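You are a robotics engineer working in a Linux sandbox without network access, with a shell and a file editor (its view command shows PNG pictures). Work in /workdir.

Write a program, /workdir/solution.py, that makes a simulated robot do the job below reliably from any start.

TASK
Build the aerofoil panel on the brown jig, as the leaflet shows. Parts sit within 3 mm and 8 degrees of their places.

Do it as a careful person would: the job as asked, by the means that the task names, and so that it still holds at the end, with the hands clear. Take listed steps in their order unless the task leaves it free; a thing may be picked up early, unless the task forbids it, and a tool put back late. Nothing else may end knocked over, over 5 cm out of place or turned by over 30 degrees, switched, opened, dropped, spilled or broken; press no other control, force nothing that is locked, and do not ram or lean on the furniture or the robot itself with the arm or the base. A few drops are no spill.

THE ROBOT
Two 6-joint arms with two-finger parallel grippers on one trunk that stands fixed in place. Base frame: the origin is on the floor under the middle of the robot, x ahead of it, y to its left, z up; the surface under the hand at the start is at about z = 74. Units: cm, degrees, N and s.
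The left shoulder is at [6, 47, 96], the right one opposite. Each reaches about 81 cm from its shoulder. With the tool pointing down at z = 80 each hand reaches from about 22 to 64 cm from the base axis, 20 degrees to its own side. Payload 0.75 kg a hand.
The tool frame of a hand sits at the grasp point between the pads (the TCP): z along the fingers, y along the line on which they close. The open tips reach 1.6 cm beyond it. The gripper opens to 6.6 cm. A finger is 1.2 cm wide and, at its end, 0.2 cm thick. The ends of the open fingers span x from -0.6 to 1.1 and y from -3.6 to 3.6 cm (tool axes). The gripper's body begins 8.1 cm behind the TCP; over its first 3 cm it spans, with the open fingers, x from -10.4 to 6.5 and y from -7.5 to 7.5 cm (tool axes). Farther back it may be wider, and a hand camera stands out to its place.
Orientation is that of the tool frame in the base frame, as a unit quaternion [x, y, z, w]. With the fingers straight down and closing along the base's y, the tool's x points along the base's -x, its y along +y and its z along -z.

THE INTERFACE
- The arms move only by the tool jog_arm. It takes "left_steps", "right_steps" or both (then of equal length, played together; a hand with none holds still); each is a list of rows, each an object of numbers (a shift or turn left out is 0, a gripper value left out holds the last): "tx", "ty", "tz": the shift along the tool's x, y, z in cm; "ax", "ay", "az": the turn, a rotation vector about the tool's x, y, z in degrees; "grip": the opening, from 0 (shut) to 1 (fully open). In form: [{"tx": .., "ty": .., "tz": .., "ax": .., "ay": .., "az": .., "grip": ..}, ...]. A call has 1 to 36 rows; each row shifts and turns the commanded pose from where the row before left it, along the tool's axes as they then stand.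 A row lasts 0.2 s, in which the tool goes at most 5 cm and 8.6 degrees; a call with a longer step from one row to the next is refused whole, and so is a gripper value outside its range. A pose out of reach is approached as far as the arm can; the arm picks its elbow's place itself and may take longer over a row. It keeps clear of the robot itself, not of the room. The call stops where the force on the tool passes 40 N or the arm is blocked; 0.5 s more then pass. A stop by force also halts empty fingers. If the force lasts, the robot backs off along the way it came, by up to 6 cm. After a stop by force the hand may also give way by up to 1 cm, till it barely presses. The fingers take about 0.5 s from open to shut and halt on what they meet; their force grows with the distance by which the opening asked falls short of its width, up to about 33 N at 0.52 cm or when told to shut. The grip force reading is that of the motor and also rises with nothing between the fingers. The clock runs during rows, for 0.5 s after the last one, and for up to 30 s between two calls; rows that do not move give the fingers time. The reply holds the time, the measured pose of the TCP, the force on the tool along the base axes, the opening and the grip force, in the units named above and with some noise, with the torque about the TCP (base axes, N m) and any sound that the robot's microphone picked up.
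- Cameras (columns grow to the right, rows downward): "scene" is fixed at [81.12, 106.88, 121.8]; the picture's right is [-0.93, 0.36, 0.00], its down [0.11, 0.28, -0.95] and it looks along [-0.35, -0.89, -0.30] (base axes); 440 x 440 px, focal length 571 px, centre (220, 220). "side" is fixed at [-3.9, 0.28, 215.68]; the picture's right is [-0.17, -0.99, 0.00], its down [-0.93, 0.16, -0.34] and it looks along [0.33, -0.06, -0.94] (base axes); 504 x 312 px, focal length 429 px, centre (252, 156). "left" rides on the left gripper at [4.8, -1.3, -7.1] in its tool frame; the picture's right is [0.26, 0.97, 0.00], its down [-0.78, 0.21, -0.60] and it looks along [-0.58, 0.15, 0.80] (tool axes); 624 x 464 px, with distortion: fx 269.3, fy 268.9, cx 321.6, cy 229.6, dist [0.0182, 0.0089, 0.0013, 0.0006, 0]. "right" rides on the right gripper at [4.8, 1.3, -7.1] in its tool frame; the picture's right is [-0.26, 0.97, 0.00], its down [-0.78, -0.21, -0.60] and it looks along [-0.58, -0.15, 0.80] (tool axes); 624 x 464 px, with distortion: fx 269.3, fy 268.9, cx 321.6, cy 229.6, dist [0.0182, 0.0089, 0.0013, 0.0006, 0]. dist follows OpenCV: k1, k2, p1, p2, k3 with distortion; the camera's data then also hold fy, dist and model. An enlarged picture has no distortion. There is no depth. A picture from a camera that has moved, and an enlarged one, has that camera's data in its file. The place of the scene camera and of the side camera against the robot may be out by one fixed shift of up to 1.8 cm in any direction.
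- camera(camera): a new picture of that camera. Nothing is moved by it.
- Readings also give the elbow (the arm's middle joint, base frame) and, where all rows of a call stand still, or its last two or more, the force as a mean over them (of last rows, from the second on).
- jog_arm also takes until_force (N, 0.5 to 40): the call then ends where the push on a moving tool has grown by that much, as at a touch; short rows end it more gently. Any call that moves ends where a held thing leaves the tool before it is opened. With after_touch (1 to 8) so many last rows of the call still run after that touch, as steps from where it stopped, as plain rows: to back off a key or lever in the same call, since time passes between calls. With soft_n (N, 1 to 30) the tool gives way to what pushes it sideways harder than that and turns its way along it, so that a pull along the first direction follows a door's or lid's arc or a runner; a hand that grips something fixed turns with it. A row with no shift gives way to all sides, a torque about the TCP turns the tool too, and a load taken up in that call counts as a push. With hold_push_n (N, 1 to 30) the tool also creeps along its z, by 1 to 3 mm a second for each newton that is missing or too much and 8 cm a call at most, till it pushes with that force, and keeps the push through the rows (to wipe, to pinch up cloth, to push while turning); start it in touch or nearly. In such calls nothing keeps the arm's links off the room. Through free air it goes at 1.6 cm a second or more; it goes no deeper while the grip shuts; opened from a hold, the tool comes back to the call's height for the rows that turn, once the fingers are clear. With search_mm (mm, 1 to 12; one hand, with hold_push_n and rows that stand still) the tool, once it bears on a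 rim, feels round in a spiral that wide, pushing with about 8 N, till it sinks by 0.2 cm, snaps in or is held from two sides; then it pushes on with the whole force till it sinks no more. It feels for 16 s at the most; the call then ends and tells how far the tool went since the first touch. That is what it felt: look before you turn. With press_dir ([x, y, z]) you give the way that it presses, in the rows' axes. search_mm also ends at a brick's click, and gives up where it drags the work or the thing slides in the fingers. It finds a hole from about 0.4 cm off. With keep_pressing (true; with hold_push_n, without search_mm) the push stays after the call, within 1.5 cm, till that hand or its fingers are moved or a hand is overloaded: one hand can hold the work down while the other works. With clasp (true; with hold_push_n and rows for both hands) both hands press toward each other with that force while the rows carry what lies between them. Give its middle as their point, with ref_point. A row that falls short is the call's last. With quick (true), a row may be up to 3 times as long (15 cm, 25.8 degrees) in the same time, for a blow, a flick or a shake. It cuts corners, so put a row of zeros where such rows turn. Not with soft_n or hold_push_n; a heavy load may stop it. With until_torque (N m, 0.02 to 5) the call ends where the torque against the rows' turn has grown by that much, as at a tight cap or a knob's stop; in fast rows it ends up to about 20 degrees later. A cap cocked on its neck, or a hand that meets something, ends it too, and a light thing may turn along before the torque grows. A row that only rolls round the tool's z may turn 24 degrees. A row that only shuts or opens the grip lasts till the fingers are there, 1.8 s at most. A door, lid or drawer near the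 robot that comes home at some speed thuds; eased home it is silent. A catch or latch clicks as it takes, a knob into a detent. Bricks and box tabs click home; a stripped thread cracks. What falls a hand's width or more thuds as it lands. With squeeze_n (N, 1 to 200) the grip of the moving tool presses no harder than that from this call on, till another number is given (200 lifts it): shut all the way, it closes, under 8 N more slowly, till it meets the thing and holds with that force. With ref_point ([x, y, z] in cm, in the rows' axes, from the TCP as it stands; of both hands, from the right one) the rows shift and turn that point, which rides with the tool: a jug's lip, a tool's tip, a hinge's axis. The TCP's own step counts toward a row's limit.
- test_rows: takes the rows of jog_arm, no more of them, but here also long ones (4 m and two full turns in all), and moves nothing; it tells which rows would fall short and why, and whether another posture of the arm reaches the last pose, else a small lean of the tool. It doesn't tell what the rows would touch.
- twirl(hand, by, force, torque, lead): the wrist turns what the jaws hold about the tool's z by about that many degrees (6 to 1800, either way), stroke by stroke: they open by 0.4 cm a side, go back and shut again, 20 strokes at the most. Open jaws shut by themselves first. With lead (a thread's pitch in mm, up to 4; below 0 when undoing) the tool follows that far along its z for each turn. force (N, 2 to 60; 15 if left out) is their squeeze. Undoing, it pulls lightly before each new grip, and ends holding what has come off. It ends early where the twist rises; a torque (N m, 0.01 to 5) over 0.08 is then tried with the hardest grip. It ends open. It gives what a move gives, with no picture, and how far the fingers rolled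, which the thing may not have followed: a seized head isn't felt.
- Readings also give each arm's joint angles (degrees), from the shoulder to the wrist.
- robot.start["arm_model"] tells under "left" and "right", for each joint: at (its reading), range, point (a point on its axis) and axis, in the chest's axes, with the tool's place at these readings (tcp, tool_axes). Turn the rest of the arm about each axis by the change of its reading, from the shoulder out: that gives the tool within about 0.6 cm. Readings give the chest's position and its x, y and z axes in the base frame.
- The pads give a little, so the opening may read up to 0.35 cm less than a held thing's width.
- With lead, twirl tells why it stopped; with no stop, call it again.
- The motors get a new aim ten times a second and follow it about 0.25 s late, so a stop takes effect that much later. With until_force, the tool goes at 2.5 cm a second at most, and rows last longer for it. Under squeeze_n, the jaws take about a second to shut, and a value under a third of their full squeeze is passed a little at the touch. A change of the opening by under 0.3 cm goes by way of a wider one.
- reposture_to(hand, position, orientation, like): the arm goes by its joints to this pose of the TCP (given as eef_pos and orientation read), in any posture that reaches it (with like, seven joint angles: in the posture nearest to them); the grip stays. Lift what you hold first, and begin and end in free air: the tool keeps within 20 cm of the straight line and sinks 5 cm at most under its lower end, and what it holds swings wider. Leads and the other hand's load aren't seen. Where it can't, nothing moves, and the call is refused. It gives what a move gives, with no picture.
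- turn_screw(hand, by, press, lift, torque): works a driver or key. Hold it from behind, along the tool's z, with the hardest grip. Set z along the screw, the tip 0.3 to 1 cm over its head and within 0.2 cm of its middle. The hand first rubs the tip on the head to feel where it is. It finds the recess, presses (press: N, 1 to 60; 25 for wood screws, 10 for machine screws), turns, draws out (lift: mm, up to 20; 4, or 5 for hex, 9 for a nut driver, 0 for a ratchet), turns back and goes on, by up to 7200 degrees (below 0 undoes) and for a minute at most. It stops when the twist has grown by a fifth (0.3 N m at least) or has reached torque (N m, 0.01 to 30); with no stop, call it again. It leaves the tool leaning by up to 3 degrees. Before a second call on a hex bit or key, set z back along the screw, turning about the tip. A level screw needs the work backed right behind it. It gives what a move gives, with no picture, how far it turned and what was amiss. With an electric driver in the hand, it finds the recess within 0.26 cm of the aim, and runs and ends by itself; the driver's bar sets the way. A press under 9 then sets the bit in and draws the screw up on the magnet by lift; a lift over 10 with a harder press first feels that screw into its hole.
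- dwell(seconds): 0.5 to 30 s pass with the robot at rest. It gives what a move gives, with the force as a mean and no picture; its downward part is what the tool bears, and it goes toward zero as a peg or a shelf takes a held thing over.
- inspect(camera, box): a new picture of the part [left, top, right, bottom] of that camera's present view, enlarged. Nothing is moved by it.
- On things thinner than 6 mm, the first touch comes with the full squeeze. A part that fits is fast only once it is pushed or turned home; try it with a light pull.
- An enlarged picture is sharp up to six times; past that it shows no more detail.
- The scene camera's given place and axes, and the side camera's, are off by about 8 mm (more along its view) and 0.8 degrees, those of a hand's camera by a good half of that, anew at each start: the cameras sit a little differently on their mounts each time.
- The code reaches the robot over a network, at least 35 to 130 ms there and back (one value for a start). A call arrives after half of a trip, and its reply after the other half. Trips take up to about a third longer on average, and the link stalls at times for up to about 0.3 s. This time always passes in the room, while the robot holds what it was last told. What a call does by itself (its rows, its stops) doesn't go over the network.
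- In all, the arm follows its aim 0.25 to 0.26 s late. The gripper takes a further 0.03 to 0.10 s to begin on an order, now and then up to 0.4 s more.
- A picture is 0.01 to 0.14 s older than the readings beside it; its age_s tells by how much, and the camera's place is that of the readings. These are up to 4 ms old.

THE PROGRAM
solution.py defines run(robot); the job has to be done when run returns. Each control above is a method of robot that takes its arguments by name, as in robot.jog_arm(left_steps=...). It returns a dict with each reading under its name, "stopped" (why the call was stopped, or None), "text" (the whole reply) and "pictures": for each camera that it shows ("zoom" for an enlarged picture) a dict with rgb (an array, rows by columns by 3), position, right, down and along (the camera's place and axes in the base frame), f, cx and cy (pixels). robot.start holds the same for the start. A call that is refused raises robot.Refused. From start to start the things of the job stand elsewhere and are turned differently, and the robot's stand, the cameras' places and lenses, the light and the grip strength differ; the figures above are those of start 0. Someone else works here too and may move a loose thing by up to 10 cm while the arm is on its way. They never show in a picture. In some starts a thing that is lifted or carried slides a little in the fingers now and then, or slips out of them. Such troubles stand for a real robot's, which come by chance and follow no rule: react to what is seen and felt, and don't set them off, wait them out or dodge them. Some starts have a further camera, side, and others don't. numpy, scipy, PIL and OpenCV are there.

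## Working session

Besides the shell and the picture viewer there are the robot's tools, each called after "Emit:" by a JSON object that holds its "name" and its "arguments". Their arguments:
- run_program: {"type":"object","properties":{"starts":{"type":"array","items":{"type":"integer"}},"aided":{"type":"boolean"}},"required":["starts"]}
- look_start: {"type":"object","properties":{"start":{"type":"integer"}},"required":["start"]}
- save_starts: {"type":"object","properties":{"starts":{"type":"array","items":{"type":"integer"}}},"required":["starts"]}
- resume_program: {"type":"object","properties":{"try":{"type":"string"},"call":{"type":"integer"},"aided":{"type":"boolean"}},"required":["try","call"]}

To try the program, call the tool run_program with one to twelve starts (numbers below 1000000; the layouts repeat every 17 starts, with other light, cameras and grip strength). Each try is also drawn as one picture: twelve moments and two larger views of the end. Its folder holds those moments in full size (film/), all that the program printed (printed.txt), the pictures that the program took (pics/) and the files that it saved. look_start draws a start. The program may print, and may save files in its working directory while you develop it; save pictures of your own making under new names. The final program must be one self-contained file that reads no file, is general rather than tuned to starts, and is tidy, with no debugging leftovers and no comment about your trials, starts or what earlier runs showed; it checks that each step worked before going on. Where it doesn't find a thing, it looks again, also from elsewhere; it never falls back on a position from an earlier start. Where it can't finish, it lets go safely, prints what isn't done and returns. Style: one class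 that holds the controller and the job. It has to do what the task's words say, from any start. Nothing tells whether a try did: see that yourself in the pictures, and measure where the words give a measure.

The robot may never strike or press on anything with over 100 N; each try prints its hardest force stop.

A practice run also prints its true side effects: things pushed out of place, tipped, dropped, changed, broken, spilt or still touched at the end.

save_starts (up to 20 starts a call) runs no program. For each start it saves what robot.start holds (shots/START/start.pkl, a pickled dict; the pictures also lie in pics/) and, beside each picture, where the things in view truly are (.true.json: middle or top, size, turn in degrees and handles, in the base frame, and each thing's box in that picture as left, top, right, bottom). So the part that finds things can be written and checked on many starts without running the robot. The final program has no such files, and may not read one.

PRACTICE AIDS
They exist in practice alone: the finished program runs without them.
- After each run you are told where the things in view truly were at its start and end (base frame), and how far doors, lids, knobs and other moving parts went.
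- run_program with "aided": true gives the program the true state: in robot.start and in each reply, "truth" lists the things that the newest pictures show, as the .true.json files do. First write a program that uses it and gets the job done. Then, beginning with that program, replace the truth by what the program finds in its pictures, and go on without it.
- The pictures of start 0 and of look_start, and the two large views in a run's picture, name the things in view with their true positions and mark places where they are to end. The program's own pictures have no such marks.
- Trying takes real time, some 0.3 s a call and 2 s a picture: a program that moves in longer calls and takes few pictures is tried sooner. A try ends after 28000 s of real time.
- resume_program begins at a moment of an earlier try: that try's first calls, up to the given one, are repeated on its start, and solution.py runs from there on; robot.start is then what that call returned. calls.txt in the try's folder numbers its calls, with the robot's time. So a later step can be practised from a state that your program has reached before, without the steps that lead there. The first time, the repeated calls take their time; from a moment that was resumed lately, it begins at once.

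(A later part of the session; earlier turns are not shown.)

```bash
cd /workdir; cat src/e_core.py
```

```text
class Failed(Exception):
    """A step did not work."""


TROUBLE = Failed, ArithmeticError, IndexError, ValueError, cv2.error      # the others come of pictures that make no sense


class PanelBuilder:
    RELAY = 12      # what a change of hands costs in a plan

    def __init__(self, robot):
        self.robot = robot
        self.right, self.left = self.arms = Arm("right", robot.start), Arm("left", robot.start)
        self.jig, self.board, self.fittings = Thing(jig()), Shape(), Shape()
        self.board.add_solid(self.jig.shape.solids[0][0])
        self.fittings.solids = self.jig.shape.solids[1:]
        self.room, self.trunk, self.leaflet = Thing(room()), Thing(trunk(), np.eye(4)), Thing(leaflet())
        self.rack, self.stand = Thing(rack()), Thing(stand())
        for arm in self.arms:
            arm.body = Thing(gripper(6.6), arm.tool())
        self.things = [self.jig, self.room, self.trunk, self.leaflet, self.rack, self.stand, self.right.body, self.left.body]
        self.kinds, self.steps, self.known_pairs = kinds(), leaflet_steps(), {}
        self.hints = []         # kinds of parts, each with a spot that is worth a closer look
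        self.failures = 0       # in the present step
        self.tried = []         # the arms and grasps that it has reached with
        self.reference = self.jig.shape
        self.random = np.random.default_rng(0)
        per_arm = [2.0] * 6 + [0.12] * 3 + [0.4] * 3 + [0.1] * 3
        self.covariance = np.diag(np.array(per_arm * 2 + [5.0, 5.0, 5.0]) ** 2)

    # ------------------------------------------------------------ calls

    def call(self, name, **arguments):
        try:
            reply = getattr(self.robot, name)(**arguments)
        except self.robot.Refused as refusal:
            raise Failed(f"a call was refused: {refusal}")
        for arm in self.arms:
            arm.update(reply)
        self.move_hands()
        return reply

    def move_hands(self):
        """Brings the places of the hands, and of what they hold, up to date."""
        for arm in self.arms:
            arm.body.shape, arm.body.place = gripper(opened(arm.width, 0)), arm.tool()
            if arm.held:
                arm.held.place = arm.tool() @ arm.hold

    def holder(self, thing):
        return next((arm for arm in self.arms if arm.held is thing), None)

    def other(self, arm):
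        return self.arms[1 - self.arms.index(arm)]

    def drive(self, arm, aims, rest=0, width=None, **options):
        """Leads an arm's aim through joint postures, a row for each, and rests for some rows."""
        tools = arm.forward(np.r_[[arm.aim], np.reshape(aims, (-1, 6)), np.zeros((0, 6))])
        steps = np.r_[log6(inv(tools[:-1]) @ tools[1:]) if len(aims) else np.zeros((0, 6)), np.zeros((rest, 6))]
        rows = [dict(zip(("tx", "ty", "tz", "ax", "ay", "az"), map(float, step))) for step in steps]
        if width is not None:
            rows[0]["grip"] = float(np.clip(width / 6.6, 0, 1))
        for first in range(0, len(rows), 36):
            reply = self.call("jog_arm", **{arm.name + "_steps": rows[first:first + 36]}, **options)
            if reply["stopped"] or "out of reach" in reply["text"]:
                arm.aim, arm.slack, arm.adrift, arm.parked = arm.q + arm.droop(arm.q), np.zeros(6), True, False
                raise Failed(f"the {arm.name} arm did not finish a move: {reply['stopped'] or 'out of reach'}")
        for aim in aims:
            arm.aim, arm.slack, arm.parked = aim, np.clip(arm.slack + aim - arm.aim, -Arm.PLAY, Arm.PLAY), False

    def pin(self, arm):
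        """Rows only shift the aim; where it is in doubt, this sets it outright, a little above the hand."""
        arm.aim, arm.slack = arm.q + arm.droop(arm.q) - [0, 1.5, 0, 0, 0, 0], -Arm.PLAY * [0, 1, 0, 0, 0, 0]
        tool = arm.forward(arm.aim)
        self.call("reposture_to", hand=arm.name, position=tool[:3, 3].tolist(), like=np.insert(arm.aim * arm.signs, 2, 0).tolist(),
                  orientation=Rotation.from_matrix(tool[:3, :3]).as_quat().tolist())
        arm.adrift = False

    @staticmethod
    def spaced(arm, corners, step=3.0, turn=6.0):
        """Postures along straight lines in the joints, close enough together to be rows."""
        path = []
        for a, b in zip(corners[:-1], corners[1:]):
            tools = arm.forward(np.linspace(a, b, 11))
            distance, angle = apart(tools[:-1], tools[1:])
            count = int(np.ceil(max(10 * distance.max() / step, 10 * angle.max() / turn, abs(b - a).max() / 8, 1e-3)))
            path.extend(np.linspace(a, b, count + 1)[1:])

    def follow(self, arm, postures, load, **options):
        """Takes the joints through postures, each aimed ahead by what its weight, a load and its friction swallow."""
        slack, last, aims = arm.slack, arm.q, []
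        for q in postures:
            slack = np.where(abs(q - last) > 0.04, Arm.PLAY * np.sign(q - last), slack)
            aims.append(q + arm.droop(q) + load + slack)
            last = np.where(abs(q - last) > 0.04, q, last)
        self.drive(arm, self.spaced(arm, [arm.aim] + aims, 4.5, 8), **options)

    def clearance(self, shape, places, skip=(), far=1.5):
        """How near a shape comes to the things at each of its places, up to far."""
        return np.min([np.full(len(places), far)] + [thing.shape.clearance(shape, inv(thing.place) @ places, far)
                                                     for thing in self.things if thing not in skip and thing.place is not None], 0)

    def free_room(self, arm, tools, width=None):
        """The clearance of a hand and of what it holds."""
        skip = (arm.held, arm.body)
        room = self.clearance(gripper(opened(arm.width if width is None else width, 0)), tools, skip)
        other = self.other(arm)
        room = np.fmin(room, elbow_room(arm, arm.joints(tools), other, other.q))
        return room if arm.held is None else np.minimum(room, self.clearance(arm.held.shape, tools @ arm.hold, skip))

    def route(self, arm, goal, width):
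        """Postures that lead a hand to a goal through free air: straight if it can be, else over a net of others."""
        nodes = np.array([arm.q, goal])
        ends = arm.tool(nodes)
        rooms = self.free_room(arm, ends, width)

        def free(postures):
            tools = arm.tool(postures)
            distance, angle = apart(ends[:, None], tools)
            return self.free_room(arm, tools, width) >= np.minimum((rooms[:, None] - 0.15 + 0.08 * distance + 0.008 * angle).min(0), 1.2)

        if rooms[1] < 0:
            raise Failed(f"there is no room for the {arm.name} hand at a pose")
        if free(self.spaced(arm, nodes, 1.5, 4)).all():
            return nodes
        back = np.array([3, 7, 12])
        drawn_back = arm.joints(np.r_[backed(ends[:, None], back), ends[:, None] @ shift(z=-back), shift(z=back) @ ends[:, None]])
        others = np.r_[drawn_back.reshape(-1, 6), [(q[0], -5, 100, 0, 80, q[5]) for q in nodes],
                       np.repeat(nodes, 15, 0) + self.random.normal(0, [5, 4, 7, 8, 8, 12], (30, 6)),
                       np.linspace(*nodes, 60) + self.random.normal([0, -8, 0, 0, 0, 0], [14, 8, 10, 10, 12, 25], (60, 6))]
        others = others[arm.room(others) > 0]
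        nodes = np.r_[nodes, others[free(others)]]
        lengths, checked = np.linalg.norm((nodes[:, None] - nodes) * [1, 1, 0.8, 0.4, 0.5, 0.3], axis=2) + 4, set()
        for _ in range(250):
            path = shortest_path(lengths, 0, 1)[1]
            if not path:
                break
            leg = next((leg for leg in zip(path[:-1], path[1:]) if leg not in checked), None)
            if leg is None:
                return nodes[path]
            checked.add(leg)
            if not free(self.spaced(arm, nodes[list(leg)], 1.5, 4)).all():
                lengths[leg] = lengths[leg[::-1]] = np.inf
        raise Failed(f"the {arm.name} arm has no free way")

    def travel(self, arm, goal, rest=2, width=None):
        if arm.adrift:
            self.pin(arm)
        arm.trim = np.eye(4)
        posture = arm.joints(goal)
        if arm.room(posture) < -2:
            raise Failed(f"a pose is out of the {arm.name} arm's reach")
        if width is not None and width < arm.width - 0.3:
            self.grip(arm, width)
        self.follow(arm, self.spaced(arm, self.route(arm, posture, width)), 0, rest=rest, width=width)
        arm.sag = arm.load()
        if arm.held:
            self.check_grip(arm)

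    def grip(self, arm, width):
        self.drive(arm, [], 1, width)

    # ------------------------------------------------------------ looking

    def look(self, arm):
        view = View(self.robot.camera(camera=arm.name)["pictures"][arm.name])
        view.arm, view.q, view.camera = arm, arm.q.copy(), arm.tool() @ arm.mount
        view.fingers, view.free = carry(inv(arm.mount), arm.body.shape.triangles), view.valid.copy()
        for triangle in view.pixel(view.fingers):
            cv2.fillConvexPoly(view.free, np.clip(triangle, -3000, 3000).astype(np.int32), 0)
        return view

    def screens(self, view, but=None):
        """The triangles of all things but one, in a camera's frame."""
        return np.concatenate([view.fingers] + [carry(inv(view.camera) @ thing.place, thing.shape.triangles) for thing in self.things
                                                if thing not in (but, view.arm.body) and thing.place is not None])

    def seat_camera(self, arm, view):
        """Finds the camera's true place on the hand from the outline of the open fingers."""
        shape, expected, nothing = fingers(arm.width), inv(arm.mount), np.zeros((0, 3, 3))
        across = np.arange(-1.4, 1.41, 0.07)
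        places = expected @ shift(*grid(across, across, np.arange(-1.6, 1.61, 0.2)))
        start = places[view.scores(view.edges(shape, expected, nothing, 6), places, 2).argmax()]
        fit = view.fit(shape, expected, doubt(0.5, 0.3), nothing, (5, 3, 2), start)
        if fit.share > 0.6:
            arm.mount = inv(fit.place)
        return fit.share > 0.6

    def calibrate(self, view, start=None):
        """Finds the jig in a picture and learns from it how the arm differs from its readings."""
        arm, first = view.arm, 15 * self.arms.index(view.arm)
        nudges = np.r_[np.zeros((1, 18)), np.eye(18) * 0.01]
        cameras = arm.calibrated(view.q, arm.errors + nudges[:, :15]) @ arm.mount
        places = inv(cameras) @ self.jig.place @ shift(nudges[:, 15], nudges[:, 16]) @ spin("z", nudges[:, 17])
        expected, J = places[0], np.zeros((6, 33))
        J[:, np.r_[first:first + 15, 30:33]] = log6(inv(expected) @ places[1:]).T / 0.01
        A = adjoint(inv(expected))
        spread = J @ self.covariance @ J.T + A @ doubt(0.04, 0.08) @ A.T
        place, left_over, share, _, count = view.fit(self.reference, expected, spread, self.screens(view, self.jig), (5, 3, 2), start)
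        if share < 0.45 or count < 40:
            return False
        gain = self.covariance @ J.T @ np.linalg.inv(spread)
        change = gain @ log6(inv(expected) @ place)
        self.covariance = self.covariance - gain @ (spread - left_over) @ gain.T
        for k, each in enumerate(self.arms):
            each.errors = each.errors + change[15 * k:15 * k + 15]
        self.jig.place = self.jig.place @ shift(*change[30:32]) @ spin("z", change[32])
        view.camera = self.jig.place @ inv(place)
        arm.trim = view.camera @ inv(arm.calibrated(view.q, arm.errors) @ arm.mount)
        self.move_hands()
        return True

    def from_above(self, view, z, x=(20, 85), y=(-70, 50), step=0.1):
        """The picture laid out on a level plane: colours, which cells the camera sees, and their places."""
        cells = np.stack(np.meshgrid(np.arange(*x, step), np.arange(*y, step), [z], indexing="ij"), -1)[:, :, 0]
        seen = carry(inv(view.camera), cells)
        pixels = view.pixel(seen)
        return np.log(view.sample(view.tone, pixels)), (view.sample(view.free, pixels) > 0) & view.inside(pixels) & (seen[..., 2] > 2), cells

    def find_jig(self, view):
        """The brown board's rough place in the room, and the jig's place in the camera's frame if its slots show."""
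        colour, seen, cells = self.from_above(view, TABLE + BOARD)
        red, green, blue = np.moveaxis(colour - colour.mean(2, keepdims=True), 2, 0)
        brown = (seen & (red - blue > 0.35) & (red - green < 0.5) & (red - green > 0.05)).astype(np.uint8)
        brown = cv2.morphologyEx(brown, cv2.MORPH_CLOSE, np.ones((9, 9), np.uint8))
        brown = cv2.morphologyEx(brown, cv2.MORPH_OPEN, np.ones((35, 35), np.uint8))
        outlines = cv2.findContours(brown, cv2.RETR_EXTERNAL, cv2.CHAIN_APPROX_SIMPLE)[0]
        if not outlines:
            return None, None
        outline = max(outlines, key=cv2.contourArea)
        corners = cells[0, 0, :2] + 0.1 * cv2.boxPoints(cv2.minAreaRect(outline))[:, ::-1]
        short = min(corners[1] - corners[0], corners[2] - corners[1], key=np.linalg.norm)
        rough = shift(*corners.mean(0), TABLE + BOARD) @ spin("z", wrap(2 * np.degrees(np.arctan2(short[1], short[0]))) / 2)
        board = cv2.erode(cv2.fillConvexPoly(0 * brown, cv2.convexHull(outline), 1), np.ones((15, 15), np.uint8))
        dark = cv2.morphologyEx(colour[..., 0], cv2.MORPH_BLACKHAT, np.ones((15, 15), np.uint8)) > 0.35
        _, _, stats, middles = cv2.connectedComponentsWithStats((dark & seen).astype(np.uint8) & board)
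        spots = np.array([(*(cells[0, 0, :2] + 0.1 * middle[::-1]), TABLE + BOARD)
                          for middle, stat in zip(middles[1:], stats[1:]) if 25 < stat[4] < 200]).reshape(-1, 3)
        slots = np.array([(x, y, 0) for x in TABS for y in STATIONS])
        if len(spots) < 10 or cv2.contourArea(outline) < 55000:
            return rough, None
        nearest = np.linalg.norm(carry(rough, slots)[:, None] - spots, axis=2).argmin(1)
        flat = (view.project(spots[nearest]) - view.centre) / view.f
        agree = cv2.findHomography(slots[:, :2], flat, cv2.RANSAC, 2.5 / view.f)[1].ravel() > 0
        if agree.sum() < 10:
            return rough, None
        guess = inv(view.camera) @ rough
        _, turn, move = cv2.solvePnP(slots[agree], flat[agree], np.eye(3), None, cv2.Rodrigues(guess[:3, :3])[0],
                                     guess[:3, 3:].copy(), True)
        return rough, pose(move.ravel(), cv2.Rodrigues(turn)[0])

    def viewpoint(self, arm, target, distance, yaw=0, lean=0, toward=None):
        """A free pose, as near to the wanted one as can be, from which the camera sees a point past the fingers."""
        outward = np.degrees(np.arctan2(*(target - arm.shoulder)[1::-1]))
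        toward = outward if toward is None else toward
        turns, leans, towards = grid(np.arange(-180, 180, 20), np.arange(0, 56, 5), [toward, outward])
        costs = abs(turns) / 4 + abs(leans - lean) + 15 * (towards != toward)
        ahead = arm.mount[:3, 3] * [1, 0, 1] + distance * unit([-0.2, 0, 1])
        poses = pose(target) @ leaning(yaw + turns, leans, towards) @ pose(-ahead)
        good = np.nonzero(arm.room(arm.joints(poses)) > 4)[0]
        for some in np.array_split(good[np.argsort(costs[good])], 12):
            free = some[self.free_room(arm, poses[some], 6.6) > 1.4] if len(some) else some
            if len(free):
                return poses[free[0]]
        raise Failed(f"the {arm.name} arm has no view of a place")

    def park(self, arm):
        """Takes a hand out of the way; if the other hand bars it, that one goes first."""
        if not arm.parked:
            try:
                self.travel(arm, arm.home, 0)
            except Failed:
                self.travel(self.other(arm), self.other(arm).home, 0)
                self.travel(arm, arm.home, 0)
            arm.parked = True

    def get_bearings(self):
        """Finds the jig and calibrates both arms on it."""
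        for arm in self.arms:
            self.seat_camera(arm, View(self.robot.start["pictures"][arm.name]))
        self.park(self.left)
        for arm in self.arms:
            spots = [np.array([x, y, TABLE]) for y in (-5, -25, 15) for x in (52, 40, 64)]
            middle = None if self.jig.place is None else self.jig.place[:3, 3]
            for _ in range(12):
                self.travel(arm, self.viewpoint(arm, spots.pop(0) if middle is None else middle, 38))
                view = self.look(arm)
                rough, start = self.find_jig(view)
                if start is not None:
                    self.jig.place = rough if self.jig.place is None else self.jig.place
                    if self.calibrate(view, start):
                        break
                middle = None if rough is None else rough[:3, 3] + self.random.normal(size=3) * [2, 2, 0]
            else:
                raise Failed("the jig was not found")
            self.furnish()
            for y, distance, yaw, lean, toward in ((6, 26, 0, 0, 0), (12, 19, 0, 0, 0), (8, 20, 0, 25, 0), (8, 20, 40, 0, 40),
                                                   (4, 20, 80, 25, 90), (4, 20, 130, 20, 40), (8, 19, 180, 35, 0)):
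                target = carry(self.jig.place, (0, y * arm.side, 0))
                self.travel(arm, self.viewpoint(arm, target, distance, -arm.side * yaw, lean, -arm.side * toward))
                self.calibrate(self.look(arm))
            self.park(arm)
        along = self.covariance[:, 30:]
        self.covariance = self.covariance - along @ np.linalg.solve(along[30:], along.T)
        self.furnish()

    def furnish(self):
        """Sets the room, the stand and, till it has been looked at, the leaflet by the jig."""
        self.stand.place = self.jig.place @ shift(-17.1, 0, 1.2 - BOARD)
        self.room.place, self.leaflet.place = self.jig.place, self.jig.place @ shift(12, 0, -BOARD)
```

```bash
cd /workdir; cat src/f_find.py
```

```text
    # ------------------------------------------------------------ finding the things

    def read_colours(self, view):
        """Gives a view its colours as against the table's, and marks the pixels where a loose part could show."""
        pixels = np.stack(np.meshgrid(np.arange(view.width), np.arange(view.height)), -1)
        x, y, _ = np.moveaxis(carry(inv(self.jig.place), view.ground(pixels, TABLE + 0.5)), -1, 0)
        to_camera, covered = inv(view.camera), np.zeros_like(view.free)
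        view.board = view.silhouette(self.board, to_camera @ self.jig.place) > 0
        view.silhouette(self.fittings, to_camera @ self.jig.place, covered)
        for thing in self.things:
            if thing.place is not None and thing not in (self.jig, self.room, self.trunk, view.arm.body) and (thing.kind is None or thing.seat is not None):
                view.silhouette(thing.shape, to_camera @ thing.place, covered)
        view.bench = (x > -25.5) & (x < 40) & (y > -55) & (y < 58) & (view.free > 0)
        view.open = view.bench & (y < 46) & ~grown(covered, 3)
        colour, table = np.log(view.tone - 15), view.open & ~view.board
        if table.sum() > 4000:
            colour -= np.median(colour[table], 0)
        elif view.board.any():
            colour -= np.median(colour[view.board], 0) - [0.22, 0.02, -0.35]
        bright = colour.mean(2)
        coarse = np.where(table, np.clip(bright * 200 + 128, 0, 255), 128).astype(np.uint8)[::6, ::6]
        around = cv2.resize(cv2.medianBlur(np.ascontiguousarray(coarse), 25), bright.shape[::-1])
        view.colours = colour[..., 0] - colour[..., 2], colour[..., 0] - colour[..., 1], bright - (around - 128.0) / 200

    def refine(self, view, thing, place, spread, reaches=(4, 2)):
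        """Fits a thing in a picture near a place in the room."""
        fit = view.fit(thing.shape, inv(view.camera) @ place, spread, self.screens(view, thing), reaches)
        return fit._replace(place=view.camera @ fit.place)

    def climb(self, score, places, steps, rounds=8, frame=np.eye(4)):
        """The best pose that random steps in a frame of its own, ever shorter, reach from many guesses, and its score."""
        for k in range(rounds):
            places = places[np.argsort(-score(places))[:20]]
            moves = self.random.normal(size=(30 * len(places), 6)) * steps * 0.7 ** k
            places = np.r_[places, np.repeat(places, 30, 0) @ frame @ exp6(moves * (self.random.random(moves.shape) < 0.6)) @ inv(frame)]
        scores = score(places)
        return places[scores.argmax()], scores.max()

    def track(self, views, thing, frame, leeways, guesses=()):
        """Finds a thing near its known place or, if that fits poorly, near other guesses; a long part also along its length.

        Tells how clearly it shows, from 0 if not at all up to 2."""
        quality, share, place = self.match(views, thing, thing.place, frame, leeways)
        for guess in guesses if quality < 0.8 else ():
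            other = self.match(views, thing, guess, frame, leeways)
            if other[0] + other[1] > quality + share + 0.1:
                quality, share, place = other
        if thing.kind.long and share > 0.3:
            by, gain = self.lengthwise(views, thing, place)
            if gain > 0.8:
                other = self.match(views, thing, place @ shift(y=by), frame, leeways[:1])
                if other[0] + 0.1 * (gain - 1) > quality:
                    quality, share, place = other
        if share < 0.5:
            return 0.0
        thing.place = place
        return quality + share

    def lengthwise(self, views, thing, place):
        """The shift along a long part that lays it where its edges show, and over how many more cm they then do."""
        stretched, votes = Shape().add(thing.shape, np.diag([1, 2, 1, 1])), np.zeros(177)
        for view in views:
            seen_at = inv(view.camera) @ place
            points, normals, _ = view.edges(stretched, seen_at, self.screens(view, thing), 2)
            if len(points):
                pixels, further = (view.pixel(carry(seen_at, points + [0, y, 0])) for y in (0, 0.4))
                offsets, strengths = view.steps_across(pixels, normals, 2)
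                found, bins = ((abs(offsets) < 1.3) & (strengths > 0.06)).any(1), np.round(points[:, 1] / 0.4).astype(int) + 88
                say = np.minimum(np.linalg.norm(further - pixels, axis=1) / 3.2, 1) ** 3      # little where it is seen end on
                votes += 0.4 * np.bincount(bins, say * (2 * found - 1), 177) / np.maximum(np.bincount(bins, minlength=177), 1)
        shifts = 0.4 * np.arange(-44, 45)
        gains = np.convolve(votes, np.ones(89), "valid") - 0.15 * abs(shifts)
        return shifts[gains.argmax()], gains.max() - gains[44]

    def match(self, views, thing, expected, frame, leeways):
        """The quality, the share of edges found and the place of a thing that may be off an expected place, in a frame,
        by the first leeway, or, less likely, by a later one."""
        frame = inv(expected) @ frame
        sights = [(view, inv(view.camera), self.screens(view, thing)) for view in views]
        outlines = [view.edges(thing.shape, to_camera @ expected, screens, 5) for view, to_camera, screens in sights]
        if min(len(outline[0]) for outline in outlines) < 6:
            return 0.0, 0.0, expected

        def cost(places, sigmas):
            return 0.004 * ((log6(inv(expected @ frame) @ places @ frame) / sigmas) ** 2).sum(-1)

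        def score(places, sigmas):
            return np.mean([view.scores(outline, inv(view.camera) @ places, 1.5)
                            for view, outline in zip(views, outlines)], 0) - cost(places, sigmas)

        def fitted(start, sigmas, handicap):
            place, spread, fits = expected, adjoint(frame) @ doubt(*sigmas) @ adjoint(frame).T, []
            for view, to_camera, screens in sights:
                fits.append(view.fit(thing.shape, to_camera @ place, spread, screens, (4, 3, 2), to_camera @ start))
                place = start = view.camera @ fits[-1].place
                spread = fits[-1].spread
            return np.mean([fit.quality for fit in fits]) - cost(place, sigmas) - handicap, np.mean([fit.share for fit in fits]), place

        results = [fitted(expected, leeways[0], 0)]
        for k, sigmas in enumerate(np.array(leeways)):
            guesses = expected @ frame @ exp6(self.random.normal(size=(1500 + 3000 * k, 6)) * sigmas * 1.3) @ inv(frame)
            scores = score(guesses, sigmas)
            for _ in range(1 + 3 * k):
                close = np.linalg.norm(log6(inv(guesses[scores.argmax()] @ frame) @ guesses @ frame) / leeways[0] * (sigmas > leeways[0]), axis=1) < 1.5
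                start = self.climb(lambda places: score(places, sigmas), guesses[close], np.array(leeways[0]) / 2, 2, frame)[0]
                results.append(fitted(start, sigmas, 0.02 + 0.04 * k))
                scores[close] = -np.inf
        return max(results, key=lambda result: result[0])

    @staticmethod
    def contrast(views, masks, inside, outside, known=None):
        """A score for poses: how much more of the masks lies under some points than under others, as far as is known."""
        images = [np.dstack([cv2.GaussianBlur((mask & (seen > 0)).astype(np.float32), (0, 0), 1.0), seen])
                  for mask, seen in zip(masks, known or [view.free for view in views])]

        def share(places, points):
            hits, seen = np.moveaxis(sum(view.sample(image, view.pixel(carry(inv(view.camera) @ places, points)))
                                         for view, image in zip(views, images)).sum(1), -1, 0)
            return hits / (seen + 0.1 * len(points))

        return lambda places: share(places, inside) - sum(share(places, points) for points in outside) / len(outside)

    def find_leaflet(self, views):
        """Finds the leaflet by the step from table to paper along its foot and its sides."""
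        def rim(offsets):
            u, d = grid(np.linspace(0, 1, 12), offsets)
            up, across = np.r_[d, 1 + 8 * u, 1 + 8 * u], np.r_[40 * u - 20, d - 21, 21 - d]
            return np.c_[up / 2, across, 0.45 + up * 0.87]

        paper = [abs(view.colours[0]) + 0.3 * np.maximum(view.colours[2], 0) > 0.06 for view in views]
        x, y, yaw = grid(np.arange(10, 26.0), np.arange(-10, 11, 2), np.arange(-12, 13, 3))
        self.leaflet.place, _ = self.climb(self.contrast(views, paper, rim([0.25, 0.8, 1.6]), [rim([-0.25, -0.8, -1.6])]),
                                           self.jig.place @ shift(x, y, -BOARD) @ spin("z", yaw), [0.6, 1.2, 0, 0, 0, 2])

    def find_rack(self, views):
        """Finds the rack by the edges of the ribs in it, and tells the dark end ribs from the others."""
        plywood, lanes = self.kinds["plywood rib"], shift(y=2.6 * (np.arange(8) - 3.5))
        full = Shape().add(self.rack.shape, np.eye(4))
        for lane in lanes:
            full.add(plywood.shape, lane)
        place = self.jig.place @ shift(-1.5, 33, 1.6 - BOARD)
        for size in (1.0, 0.3):
            outlines = [view.edges(full, inv(view.camera) @ place, view.fingers, 14) for view in views]
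            x, y, yaw = size * np.array(grid(np.arange(-4, 4.1, 0.8), np.arange(-4, 4.1, 0.4), np.arange(-6, 7, 3)))
            place, _ = self.climb(lambda places: sum(view.scores(outline, inv(view.camera) @ places, 1.2 + size)
                                                     for view, outline in zip(views, outlines)),
                                  place @ shift(x, y) @ spin("z", yaw), size * np.array([0.4, 0.2, 0.1, 0, 0, 1.5]), 5)
        shares = []
        for view in views:
            place, _, share, _, _ = self.refine(view, Thing(full), place, doubt(0.2, 0.2, 0.1, 0.2, 0.2, 0.5))
            shares.append(share)
        if max(shares) < 0.45:
            return False
        self.rack.place, view = place, views[-1]
        face = [(x, 0.25 * np.sign((inv(place) @ view.camera)[1, 3]), z) for x, z in ((-5, 2.1), (-4.4, 2.1), (-2, 2.1), (-1, 2.05), (0.5, 1.9))]
        warmth = np.median(view.sample(view.colours[0], view.project(carry(place @ lanes, face))), 1)
        for lane, rank in zip(lanes, warmth.argsort().argsort()):
            kind = self.kinds["end rib"] if rank < 2 else plywood
            self.things.append(Thing(kind.shape, place @ lane, kind))
        return True

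    def find_bars(self, views, kind, count):
        """Notes up to so many more long parts of a kind that show in some pictures."""
        masks = [closed(kind.colour(*view.colours), 3) & view.open & ~grown(view.board, 13) for view in views]
        along = np.linspace(-17.2, 17.2, 40)
        axis = np.c_[0 * along, along, 0 * along]
        ends = [np.array([(0, end * y, 0) for y in (17.9, 18.3, 18.8, 19.5, 20.5, 22, 23.5)]) for end in (-1, 1)]

        def outside(heights, low, high):
            return np.maximum(TABLE + low - heights, 0) + 0.05 * np.maximum(heights - TABLE - high, 0)

        for _ in range(count):
            for view, mask in zip(views, masks):
                for known in self.things:
                    if known.kind and known.kind.long:
                        mask &= ~grown(view.silhouette(known.shape, inv(view.camera) @ known.place), 7)
            spots = np.concatenate([view.ground(np.argwhere(mask)[:, ::-1], TABLE + 1) for view, mask in zip(views, masks)])
            if len(spots) < 300:
                break
            a, b = spots[self.random.integers(len(spots), size=(2, 10000))]
            guesses = (pose(a) @ spin("z", np.degrees(np.arctan2(*(b - a).T[1::-1])) % 180 - 90)
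                       @ shift(0, self.random.uniform(-12, 12, len(a)), self.random.uniform(-0.6, 0.6, len(a))))
            score = self.contrast(views, masks, axis, [axis[::2] + [0.9, 0, 0], axis[::2] - [0.9, 0, 0], *ends])
            for _ in range(2):
                place, merit = self.climb(lambda places: score(places) - outside(carry(places, axis[[0, -1]])[..., 2], 0.3, 1.8).sum(1),
                                          guesses, [0.3, 2, 0.4, 1.5, 0, 1])
                guesses = place @ shift(*grid([-0.3, 0, 0.3], np.arange(-15, 15, 0.2), [-0.6, 0, 0.6]))
            if merit < 0.45:
                break
            thing, spread = Thing(kind.shape, place, kind), doubt(0.2, 0.4, 0.4, 1.2, 12 * (kind.name == "spruce spar") + 0.1, 0.5)
            for view in views:
                thing.place, spread, share, _, _ = self.refine(view, thing, thing.place, spread + doubt(0.06, 0.1))
                thing.merit = max(thing.merit, merit + share)
            self.note(thing)

    def stray(self, view, kind):
        """The pixels of a kind's colour that no known thing accounts for, and all the pixels of which that can be told."""
        covered = np.zeros_like(view.free)
        for thing in self.things:
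            if thing in (self.leaflet, self.other(view.arm).body) or thing.kind and (thing.kind is kind or kind.name in thing.kind.looks_like):
                view.silhouette(thing.shape, inv(view.camera) @ thing.place, covered)
        known = view.bench & ~grown(covered, 5)
        mask = kind.colour(*view.colours) & known & ~(view.board & (view.colours[2] < 0.12) & (kind.name == "spruce spar"))
        return closed(~closed(~mask, 3), 3), known

    def find_fallen(self, views, kind):
        """Notes a part that lies anyhow, on or against other things, from pictures of several sides."""
        masks, known = zip(*(self.stray(view, kind) for view in views))
        pixels = np.argwhere(masks[0])[:, ::-1]
        if len(pixels) < 50:
            return
        spots = views[0].ground(self.random.choice(pixels, 20000), TABLE + self.random.uniform(0, 7, (20000, 1)))
        support = self.contrast(views[1:], masks[1:], np.zeros((1, 3)), [np.full((1, 3), 1e6)], known[1:])(pose(spots))
        a, b = spots[np.argsort(-support)[self.random.integers(2500, size=(2, 15000))]]
        cloud = self.random.choice(kind.shape.cloud, 70)
        middle, half = kind.shape.solids[0][0].mean(0), np.ptp(kind.shape.cloud, axis=0) / 2
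        inside, near, far = (middle + (cloud - middle) * np.maximum(1 + by / half, 0) for by in (-0.3, 0.5, 1.2))
        along = pose(a) @ spin("z", np.degrees(np.arctan2(*(b - a).T[1::-1]))) @ spin("y", -np.degrees(np.arcsin(unit(b - a)[:, 2])))
        guesses = (along @ spin("x", self.random.uniform(0, 360, len(a))) @ spin("z", 90 * kind.long)
                   @ pose(-middle - 0.8 * (self.random.choice(cloud, len(a)) - middle)))
        contrast = self.contrast(views, masks, inside, [near, far], known)

        def score(places):
            lowest = carry(places, cloud)[..., 2].min(1) - TABLE
            return contrast(places) + np.minimum(lowest + 0.2, 0) - 0.01 * lowest

        steps = np.r_[0.15 * np.maximum(half, 3), 40 / np.maximum(np.maximum(half[[1, 0, 0]], half[[2, 2, 1]]), 1.5)]
        place, _ = self.climb(score, guesses, steps, frame=pose(middle))
        found = []
        for turn in (np.eye(4), *(spin(axis, 180) for axis in "xyz")):
            start, merit = self.climb(score, (place @ pose(middle) @ turn @ pose(-middle))[None], steps, 6, pose(middle))
            thing = Thing(kind.shape, start, kind)
            clarity = self.track(views, thing, start @ pose(middle), [steps / 3])
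            thing.merit = clarity + merit - 0.3
            found.append(thing)
            DEBUG.append((merit, clarity, thing))
        self.note(max(found, key=lambda thing: thing.merit))

    @staticmethod
    def lying(place, slack=1.0):
        """The covariance, in its own frame, of a part that lies on a level surface."""
        A = adjoint(inv(pose(R=place[:3, :3])))
        return A @ doubt(0.4 * slack, 0.4 * slack, 0.2, 0.6, 0.6, 6 * slack) @ A.T

    def blobs(self, view, kind):
        """The patches of a kind's colour that are about its size: where each lies, and its mask."""
        mask = (kind.colour(*view.colours) & view.open).astype(np.uint8)
        mask = cv2.morphologyEx(mask, cv2.MORPH_OPEN, np.ones((3, 3), np.uint8))
        if kind.white is not None:
            near = cv2.distanceTransform(1 - mask, cv2.DIST_L2, 3) < 1.7 * view.f / (view.camera[2, 3] - TABLE)
            mask[near & view.open & ((view.colours[2] > 0.22) | (view.colours[0] < -0.35))] = 1
        mask = cv2.morphologyEx(mask, cv2.MORPH_CLOSE, np.ones((7, 7), np.uint8))
        sizes = np.sort(np.ptp(kind.shape.cloud, axis=0))
        for outline in cv2.findContours(mask, cv2.RETR_EXTERNAL, cv2.CHAIN_APPROX_NONE)[0]:
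            outline = cv2.convexHull(outline)
            pixel = outline[:, 0].astype(float).mean(0)
            middle = view.ground(pixel, TABLE + 1.3)
            rays = unit(view.ground(outline[:, 0], TABLE) - view.camera[:3, 3]) * np.linalg.norm(middle - view.camera[:3, 3])
            area = np.linalg.norm(np.cross(rays - rays.mean(0), np.roll(rays, 1, 0) - rays.mean(0)).sum(0)) / 2
            if 0.18 < area / (sizes[1] * sizes[2]) < 1.9:
                yield middle, cv2.fillConvexPoly(np.zeros_like(mask), outline, 1)

    def explain(self, view, thing, mask):
        """The merit of the resting pose of a part that best fills a patch, and that pose. One like its last has a head start."""
        left, top, width, height = cv2.boundingRect(mask)
        margin = max(width, height) // 2 + 4
        window = np.s_[max(top - margin, 0):top + height + margin, max(left - margin, 0):left + width + margin]
        corner, patch = (window[1].start, window[0].start), mask[window] > 0
        rows, columns = np.nonzero(patch)
        centre, to_camera = np.array([columns.mean(), rows.mean()]) + corner, inv(view.camera)

        def familiar(place):
            return 0 if thing.place is None else 0.1 * (apart(place, thing.place @ thing.kind.turns)[1].min() < 25)

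        def drawn(place, floor):
            known = patch | view.open[window] & ~(view.board[window] & (floor == TABLE))
            return (view.silhouette(thing.shape, to_camera @ place, np.zeros(patch.shape, np.uint8), corner) > 0) & known

        def overlap(place, floor):
            own = drawn(place, floor)
            return (own & patch).sum() / (patch.sum() + 0.5 * (own & ~patch).sum()) + whiteness(place) + familiar(place)

        def whiteness(place):
            if thing.kind.white is None:
                return 0
            return 0.4 * np.clip(4 * view.sample(view.colours[2], view.project(carry(place, thing.kind.white))) + 0.4, 0, 1).mean() - 0.1

        def lies_there(place, floor):
            gaps = self.board.gap(carry(inv(self.jig.place) @ shift(z=-0.8 * (floor > TABLE)) @ place, thing.shape.cloud), 1)
            return gaps.min() > -0.5 if floor == TABLE else (gaps < 0).sum() > 0.1 * len(gaps)

        guesses = []
        for floor in (TABLE, TABLE + BOARD):
            edge = (abs(carry(inv(self.jig.place), view.ground(centre, floor + 1))[:2]) - (9.5, 19)).max()
            for k, rest in enumerate(thing.kind.rests if (edge > -2 if floor == TABLE else edge < 0.5) else []):
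                half = carry(rest, thing.shape.solids[0][0])[:, 2].mean()
                middle = view.ground(centre, floor + half)
                for yaw in range(0, 360, 15):
                    place = shift(*middle[:2], floor) @ spin("z", yaw) @ rest
                    rows, columns = np.nonzero(drawn(place, floor))
                    if len(rows):
                        place = pose(middle - view.ground(np.array([columns.mean(), rows.mean()]) + corner, floor + half)) @ place
                        if edge > 4 or lies_there(place, floor):
                            guesses.append((overlap(place, floor) + 0.05 * (k == 0), k, floor, place))
        results = []
        for _, k, floor, place in sorted(guesses, key=lambda guess: -guess[0]):
            if len(results) < 6 and all(apart(place, other @ thing.kind.turns)[1].min() > 25 for _, other in results):
                place, _, share, _, found = self.refine(view, thing, place, self.lying(place), (6, 3, 2))
                results.append((overlap(place, floor) + share + 0.02 * found / np.sqrt(patch.sum()) + 0.08 * (k == 0), place))
        return max(results, key=lambda result: result[0], default=(0, None))

    def note(self, thing):
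        """Enters a loose part that was seen well enough, unless a better sighting has its place."""
        rivals = [other for other in self.things if other.kind and self.overlap(thing, other)]
        if thing.merit > 1.5 and all(other.seat is None and not self.holder(other) and other.merit < thing.merit for other in rivals):
            self.things = [other for other in self.things if other not in rivals] + [thing]

    @staticmethod
    def overlap(one, other):
        return other.shape.gap(carry(inv(other.place) @ one.place, one.shape.cloud * 0.6 + one.shape.cloud.mean(0) * 0.4), 0.3).mean() < 0.2

    def scan(self, view, among=None):
        """Notes the small parts that a picture shows, and the spots that only look like one."""
        for kind in among or [self.kinds[name] for name in ("foam block", "tray", "servo", "pitot block")]:
            for middle, mask in self.blobs(view, kind):
                thing = Thing(kind.shape, None, kind)
                if np.linalg.norm(middle - view.camera[:3, 3]) < 46:
                    thing.merit, thing.place = self.explain(view, thing, mask)
                if thing.merit > 1.6:
                    self.note(thing)
                else:
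                    self.hints.append((kind, middle))

    def forget(self, thing):
        self.things.remove(thing)
        self.hints.append((thing.kind, thing.place[:3, 3]))

    def find_again(self, view, thing):
        """Measures a loose part from close by; if it is gone, it is forgotten."""
        before, kind = thing.place, thing.kind
        self.read_colours(view)
        if kind.long or "rib" in kind.name:
            if self.track([view], thing, before, [[0.25, 0.25, 0.25, 1.5, 6 if kind.name == "spruce spar" else 1, 1]]):
                return
        else:
            for middle, mask in self.blobs(view, kind):
                if np.linalg.norm(middle - before[:3, 3]) < 3.5:
                    merit, place = self.explain(view, thing, mask)
                    if merit > 1.5:
                        thing.merit, thing.place = merit, min(place @ kind.turns, key=lambda each: apart(each, before)[1])
                        return
        self.forget(thing)
        if not kind.long:
            self.scan(view, [kind])
        raise Failed(f"a {kind.name} is not where it was")
```

```bash
cd /workdir; cat src/g_plan.py src/i_job.py src/z_run.py
```

```text
    # ------------------------------------------------------------ planning

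    def reach_costs(self, poses):
        """For rows of a hand's poses, what it costs the arms to get there: the right arm's columns, then the left's."""
        room = np.concatenate([arm.room(arm.joints(poses)) for arm in self.arms], 1)
        return np.where(room > 3, np.maximum(14 - room, 0) / 5, np.inf)

    def access_costs(self, thing, places, tools, openings, lift):
        """The same for each place of a part among other things and each grasp, where the open hand has to come and go from above."""
        poses = places[:, None] @ tools
        costs = np.max([self.reach_costs(way) for way in (poses, shift(z=4) @ poses, backed(poses, 3.5))], 0)
        poses = np.tile(poses, (1, 2, 1, 1))
        costs[poses[..., 2, 2] > -0.5] = np.inf
        costs += np.maximum((poses @ self.right.mount)[..., 2, 2] + 0.75, 0) * 5
        skip = [thing] + [arm.body for arm in self.arms]
        for opening in np.unique(openings):
            chosen = np.isfinite(costs) & (np.r_[openings, openings] == opening)
            if chosen.any():
                room = np.minimum(*(self.clearance(gripper(opening), way, skip, 0.7)
                                    for way in (shift(z=lift) @ poses[chosen], backed(poses[chosen], 2.5))))
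                costs[chosen] += np.where(room > 0.03, 5 * np.maximum(0.7 - room, 0), np.inf)
        return costs

    def table_places(self, thing):
        """Places on free parts of the table where a part may be put down."""
        x, y = grid(np.arange(-20, 21, 3), np.arange(-48, 30, 3))
        spots = self.jig.place @ shift(x, y, 1 - BOARD)
        ball = Shape().box(span(0, 1), span(0, 1), (0, 1))
        need = np.ptp(thing.shape.cloud, axis=0).max() / 2 + 2.5
        spots = spots[self.clearance(ball, spots, [thing, self.room] + [arm.body for arm in self.arms], need) >= need]
        distances = np.array([abs(np.linalg.norm(spots[:, :2, 3] - arm.shoulder[:2], axis=1) - 38) for arm in self.arms])
        best = sorted({each.argmin() for each in (*distances, distances.max(0))}) if len(spots) and not thing.kind.long else []
        return (spots[best, None, None] @ shift(z=-1) @ spin("z", np.arange(0, 360, 20))[:, None] @ thing.kind.rests[:1]).reshape(-1, 4, 4)

    def meeting_places(self):
        """Places in the air, between the arms, where a part may change hands."""
        x, y, z = self.random.uniform((32, -12, TABLE + 16), (46, 6, TABLE + 30), (700, 3)).T
        return shift(x, y, z) @ pose(R=Rotation.random(len(x), random_state=self.random).as_matrix())

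    def covered(self, thing):
        """Whether a seated part keeps this one from being lifted."""
        return self.clearance(thing.shape, shift(z=1.1) @ thing.place[None], [other for other in self.things if not other.seat])[0] < -0.2

    def reluctance(self, tools, last_is_held):
        """What the arms' grasps cost on top, so that other ways are taken after a failure or when one was tried again and again."""
        repeats = np.zeros((2, len(tools)))
        for arm, tool in self.tried:
            distance, angle = apart(tool, tools)
            repeats[self.arms.index(arm)] += (distance < 1) & (angle < 20)
        repeats[:, -1] *= not last_is_held
        return 5 * np.maximum(repeats.ravel() - 2, 0) + np.random.default_rng(self.failures).random(repeats.size) * min(2.5 * self.failures, 12)

    def plan(self, thing, seat):
        """The cheapest way to bring a part to its seat, over changes of hands and of grasp.

        Gives the cost and the first move: a method and its arguments."""
        kind, holder = thing.kind, self.holder(thing)
        if not holder and self.covered(thing):
            return np.inf, None, None
        grasps = kind.grasps + ([(inv(holder.hold), holder.span, 0.0)] if holder else [])
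        tools, widths, own = (np.array(column) for column in zip(*grasps))
        n, own = len(grasps), np.r_[own, own]
        own = own + self.reluctance(tools, bool(holder))
        sources = thing.place @ kind.turns
        goals = (shift(z=kind.drops)[:, None] @ self.jig.place @ seat.place @ kind.turns).reshape(-1, 4, 4)
        seating = self.access_costs(thing, goals, tools, opened(widths, 0.5), 0) + 6 * np.repeat(kind.drops - kind.drops[0], len(kind.turns))[:, None]
        graph = np.full((2 * n + 2, 2 * n + 2), np.inf)
        if holder:
            now = self.arms.index(holder) * n + n - 1
            distance, angle = apart(tools[-1], tools)
            alike = now - n + 1 + np.nonzero((distance < 0.5) & (angle < 8))[0]
            seating[:, now] = seating[:, alike].min(1) + 8 * holder.misses
            graph[-2, now] = 1
        else:
            taking = np.maximum(*(self.access_costs(thing, sources, tools, opened(widths, by), 0.3) for by in (1.4, 0.1)))
            graph[-2, :-2] = taking.min(0) + own / 2 + 1
        graph[:-2, -1] = seating.min(0) + own + 1
        relays, moves = None, {}
        if (graph[-2] + graph[:, -1]).min() > self.RELAY + 6:
            relays = [(places, self.reach_costs(places[:, None] @ tools)) for places in (self.meeting_places(), self.table_places(thing))]
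            relays[1][1][np.tile((relays[1][0][:, None] @ tools)[..., 2, 2] > -0.5, 2)] = np.inf
            air, table = (np.isfinite(costs).T.astype(np.float32) @ np.isfinite(costs) > 0 for _, costs in relays)
            air &= np.arange(2 * n)[:, None] // n != np.arange(2 * n) // n
            if holder:
                air[:, [n - 1, 2 * n - 1]] = table[:, [n - 1, 2 * n - 1]] = False
        for _ in range(1500):
            if relays:
                graph[:-2, :-2] = np.where(air, self.RELAY, np.where(table, 1.3 * self.RELAY, np.inf)) + own / 2
            total, route = shortest_path(graph, 2 * n, 2 * n + 1)
            route = route[1:-1]
            if not route:
                break
            untried = [pair for pair in zip(route[:-1], route[1:]) if pair not in moves]
            if not untried:
                arm, grasp = self.arms[route[0] // n], grasps[route[0] % n]
                if not holder:
                    return total, self.pick, (arm, thing, sources[taking[:, route[0]].argmin()], grasp)
                if len(route) == 1:
                    return total, self.insert, (arm, seat, goals[seating[:, route[0]].argmin()])
                return total, *moves[route[0], route[1]]
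            a, b = untried[0]
            giver, taker = self.arms[a // n], self.arms[b // n]
            if air[a, b]:
                air[a] &= np.tile(self.side_by_side(kind, grasps[a % n]) + [False] * bool(holder), 2)
                place = self.meeting(thing, *relays[0], (a, b), (grasps[a % n], grasps[b % n])) if air[a, b] else None
                air[a, b] = place is not None
                if air[a, b]:
                    moves[a, b] = self.hand_over, (giver, taker, place, grasps[b % n])
            else:
                places, costs = relays[1]
                for node in (a, b):
                    if node not in moves:
                        moves[node] = costs[:, node] = self.access_costs(
                            thing, places, tools[[node % n]], opened(widths[[node % n]]), 0.3)[:, node // n]
                        table[node] = table[:, node] = table[node] & np.isfinite(costs + costs[:, [node]]).any(0)
                if table[a, b]:
                    moves[a, b] = self.put_down, (giver, places[(costs[:, a] + costs[:, b]).argmin()])
        return np.inf, None, None

    def side_by_side(self, kind, grasp):
        """Which of a kind's grasps leave room for this one at the same time, also as the hands come and go."""
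        key = kind.name, grasp[0].tobytes()
        if key not in self.known_pairs:
            tools, widths, _ = (np.array(column) for column in zip(*kind.grasps))
            room = np.zeros(len(tools))
            for width in np.unique(widths):
                others = inv(grasp[0]) @ tools[widths == width]
                room[widths == width] = np.min([gripper(opened(grasp[1], 0.8)).clearance(
                    gripper(opened(width)), shift(z=leaving) @ others @ shift(z=-coming), 0.4) for coming, leaving in ((0, 0), (6, 0), (0, 6))], 0)
            self.known_pairs[key] = list(room > 0.3)
        return self.known_pairs[key]

    def meeting(self, thing, places, costs, nodes, grasps):
        """The best of some places for two hands to hold a part at once, if any will do."""
        arms = [self.arms[2 * node // costs.shape[1]] for node in nodes]
        total = costs[:, nodes].sum(1)
        places, total = places[np.isfinite(total)], total[np.isfinite(total)]
        postures = [[arm.joints(places @ grasp[0] @ shift(z=-back)) for back in (0, 6)] for arm, grasp in zip(arms, grasps)]
        for arm, (at, before) in zip(arms, postures):
            total += abs(at - arm.q).max(1) / 150 + np.where((arm.room(before) > 3) & (abs(before[:, 0]) < 76), 0, np.inf)
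        total[~(elbow_room(arms[0], postures[0][0], arms[1], postures[1][0]) > 2)] = np.inf
        skip = [thing] + [arm.body for arm in arms]
        for k in np.argsort(total)[:min(6, np.isfinite(total).sum())]:
            shapes = [(thing.shape, places[[k]])] + [(gripper(3.0), places[[k]] @ grasp[0] @ shift(z=np.array([0, -6]))) for grasp in grasps]
            if all(self.clearance(shape, at, skip, 3).min() >= 3 for shape, at in shapes):
                return places[k]
        return None

    # ------------------------------------------------------------ the job

    def view_of(self, arm, x, y, distance, *attitude):
        """A picture of a spot of the table, given from the jig."""
        self.park(self.other(arm))
        self.travel(arm, self.viewpoint(arm, carry(self.jig.place, (x, y, -BOARD)), distance, *attitude), width=6.6)
        view = self.look(arm)
        self.read_colours(view)
        return view

    def survey(self):
        """Finds the leaflet, the rack with the ribs, and the loose parts."""
        left, right = self.left, self.right
        leaflet_views = [self.view_of(left, 13, 12, 32)]
        for distance in (0, 4, -4, 8):
            if self.find_rack([self.view_of(left, -2, 33, 32 + distance), self.view_of(left, -2, 33, 26 + distance, -90, 25, -90)]):
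                break
        else:
            raise Failed("the rack was not found")
        bar_views = [self.view_of(left, -21, 8, 32)]
        leaflet_views.append(self.view_of(right, 13, -12, 32))
        self.find_leaflet(leaflet_views)
        for view in leaflet_views:
            self.read_colours(view)
            self.scan(view)
        for x in (19, 7, -6, -19):
            self.scan(self.view_of(right, x, -40, 32))
        bar_views.append(self.view_of(right, -21, -8, 32))
        self.scan(bar_views[-1])
        for name, kind in self.kinds.items():
            if kind.long:
                self.find_bars(bar_views, kind, self.wanted(name))
        for name, kind in self.kinds.items():
            self.search(kind, self.wanted(name))

    def wanted(self, name):
        return sum(seat.name == name and not self.filled(seat) for seat in self.steps)

    def loose(self, kind):
        return [thing for thing in self.things if thing.kind is kind and thing.seat is None]

    def next_hint(self, kind):
        """The newest spot, in the jig's frame, that hinted at a kind of part and has no known part on it."""
        for k, (hinted, spot) in reversed(list(enumerate(self.hints))):
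            if hinted is kind:
                del self.hints[k]
                if all(np.linalg.norm(carry(thing.place, thing.shape.cloud.mean(0)) - spot) > 2.5 for thing in self.things if thing.kind and not thing.seat):
                    return carry(inv(self.jig.place), spot)[:2]
        return None

    def search(self, kind, count=1):
        """Looks for parts of a kind till so many are known: closely where there were hints, then all over the table."""
        spots = np.array([(x, y) for x in (-20, -7, 6, 19) for y in (-44, -28, -10, 10, 28) if x < 15 or abs(y) > 20], float)
        spots, here, views = list(spots + self.random.normal(size=spots.shape) * 2), np.array([-20, 0] if kind.long else [0, -20]), []
        while spots and len(self.loose(kind)) < count:
            hint = self.next_hint(kind) if len(views) % 3 < 2 else None
            here = spots.pop(np.linalg.norm(spots - here, axis=1).argmin()) if hint is None else hint
            try:
                views.append(self.view_of(self.left if here[1] > 8 else self.right, *here, 33 if kind.long else 26 if hint is None else 21))
            except Failed:
                continue
            if kind.long:
                self.find_bars(views[-3:], kind, count - len(self.loose(kind)))
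            else:
                self.scan(views[-1], [kind])

    def recover(self):
        """Takes the hands up from whatever they are at, and puts aside a part whose hold can't be made out."""
        for arm in self.arms:
            try:
                if self.free_room(arm, arm.tool()[None])[0] < 1.4:
                    self.glide(arm, shift(z=5) @ arm.tool())
                if arm.held:
                    try:
                        self.measure_hold(arm)
                    except Failed:
                        if arm.held:
                            self.set_aside(arm)
            except TROUBLE as failure:
                print(failure)

    def advance(self, seat):
        """Makes the next move toward a filled seat; a part that lies on the jig is dealt with before the others."""
        kind = self.kinds[seat.name]
        if not any(arm.held for arm in self.arms):
            self.search(kind, self.wanted(seat.name) if self.failures else 1)
        loose = self.loose(kind)
        parts = [part for part in loose if self.holder(part)] or [part for part in loose if self.over_jig(part)] or loose
        if not parts:
            raise Failed(f"no {seat.name} was found")
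        for part in parts:
            if not self.holder(part) and not part.stuck and max(self.misfit(part, self.jig.place @ seat.place)) < 1.2:
                return self.settle(part, seat, self.look_at_seat(part))
        _, move, arguments = min((self.plan(part, seat) for part in parts), key=lambda plan: plan[0])
        if move:
            return move(*arguments)
        if self.failures % 2:
            for part in parts:
                self.set_aside(self.holder(part)) if self.holder(part) else self.forget(part)
        raise Failed(f"there is no way to bring a {seat.name} to its place")

    def over_jig(self, thing):
        return self.board.gap(carry(inv(self.jig.place) @ thing.place, thing.shape.cloud) * [1, 1, 0], 1).min() <= 0

    def filled(self, seat):
        return any(thing.seat is seat for thing in self.things)

    def fill(self, seat):
        """Brings a part to a seat, move by move, with a new plan after each."""
        self.failures, self.tried = 0, []
        for _ in range(50):
            if self.filled(seat):
                self.reference = Shape().add(self.jig.shape, np.eye(4))
                for thing in self.things:
                    if thing.seat and "rib" in thing.seat.name:
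                        self.reference.add(thing.shape, thing.seat.place)
                return
            try:
                self.advance(seat)
            except TROUBLE as failure:
                print(failure)
                self.recover()
                self.failures += 1
            if self.failures > 12:
                break
        raise Failed(f"gave up on the {seat.name}")

    def check_panel(self):
        """Looks the finished panel over from both ends; a part in doubt loses its seat. The ribs hide and hold the lower spar."""
        views = []
        for arm in self.arms:
            for y, lean in ((11, 0), (2, 15)):
                views.append(self.view_of(arm, -1, y * arm.side, 25, 0, lean, 0))
                self.calibrate(views[-1])
        for thing in [thing for thing in self.things if thing.seat in self.steps[1:]]:
            nearest = sorted(views, key=lambda view: np.linalg.norm(view.camera[:3, 3] - thing.place[:3, 3]))
            place = thing.place
            if max(self.measure_seat(views[::2] if thing.kind.long else nearest[:2], thing, place)) > 0.22:
                thing.seat, thing.stuck = None, False
            thing.place = place

    def leave(self):
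        """Lets go of everything and takes the hands clear, with three tries for each."""
        for arm in self.arms * 3:
            try:
                if arm.held:
                    self.set_aside(arm)
                self.park(arm)
            except TROUBLE as failure:
                print(failure)
                self.recover()

    def build(self):
        try:
            self.get_bearings()
            self.survey()
            for seat in self.steps:
                self.fill(seat)
            self.check_panel()
            for seat in self.steps:
                self.fill(seat)
        except TROUBLE as failure:
            print(failure)
        self.leave()
        missing = [f"{seat.name} (part {k + 1})" for k, seat in enumerate(self.steps) if not self.filled(seat)]
        print("Not done: " + ", ".join(missing) if missing else "The panel is built.")


def run(robot):
    PanelBuilder(robot).build()
```

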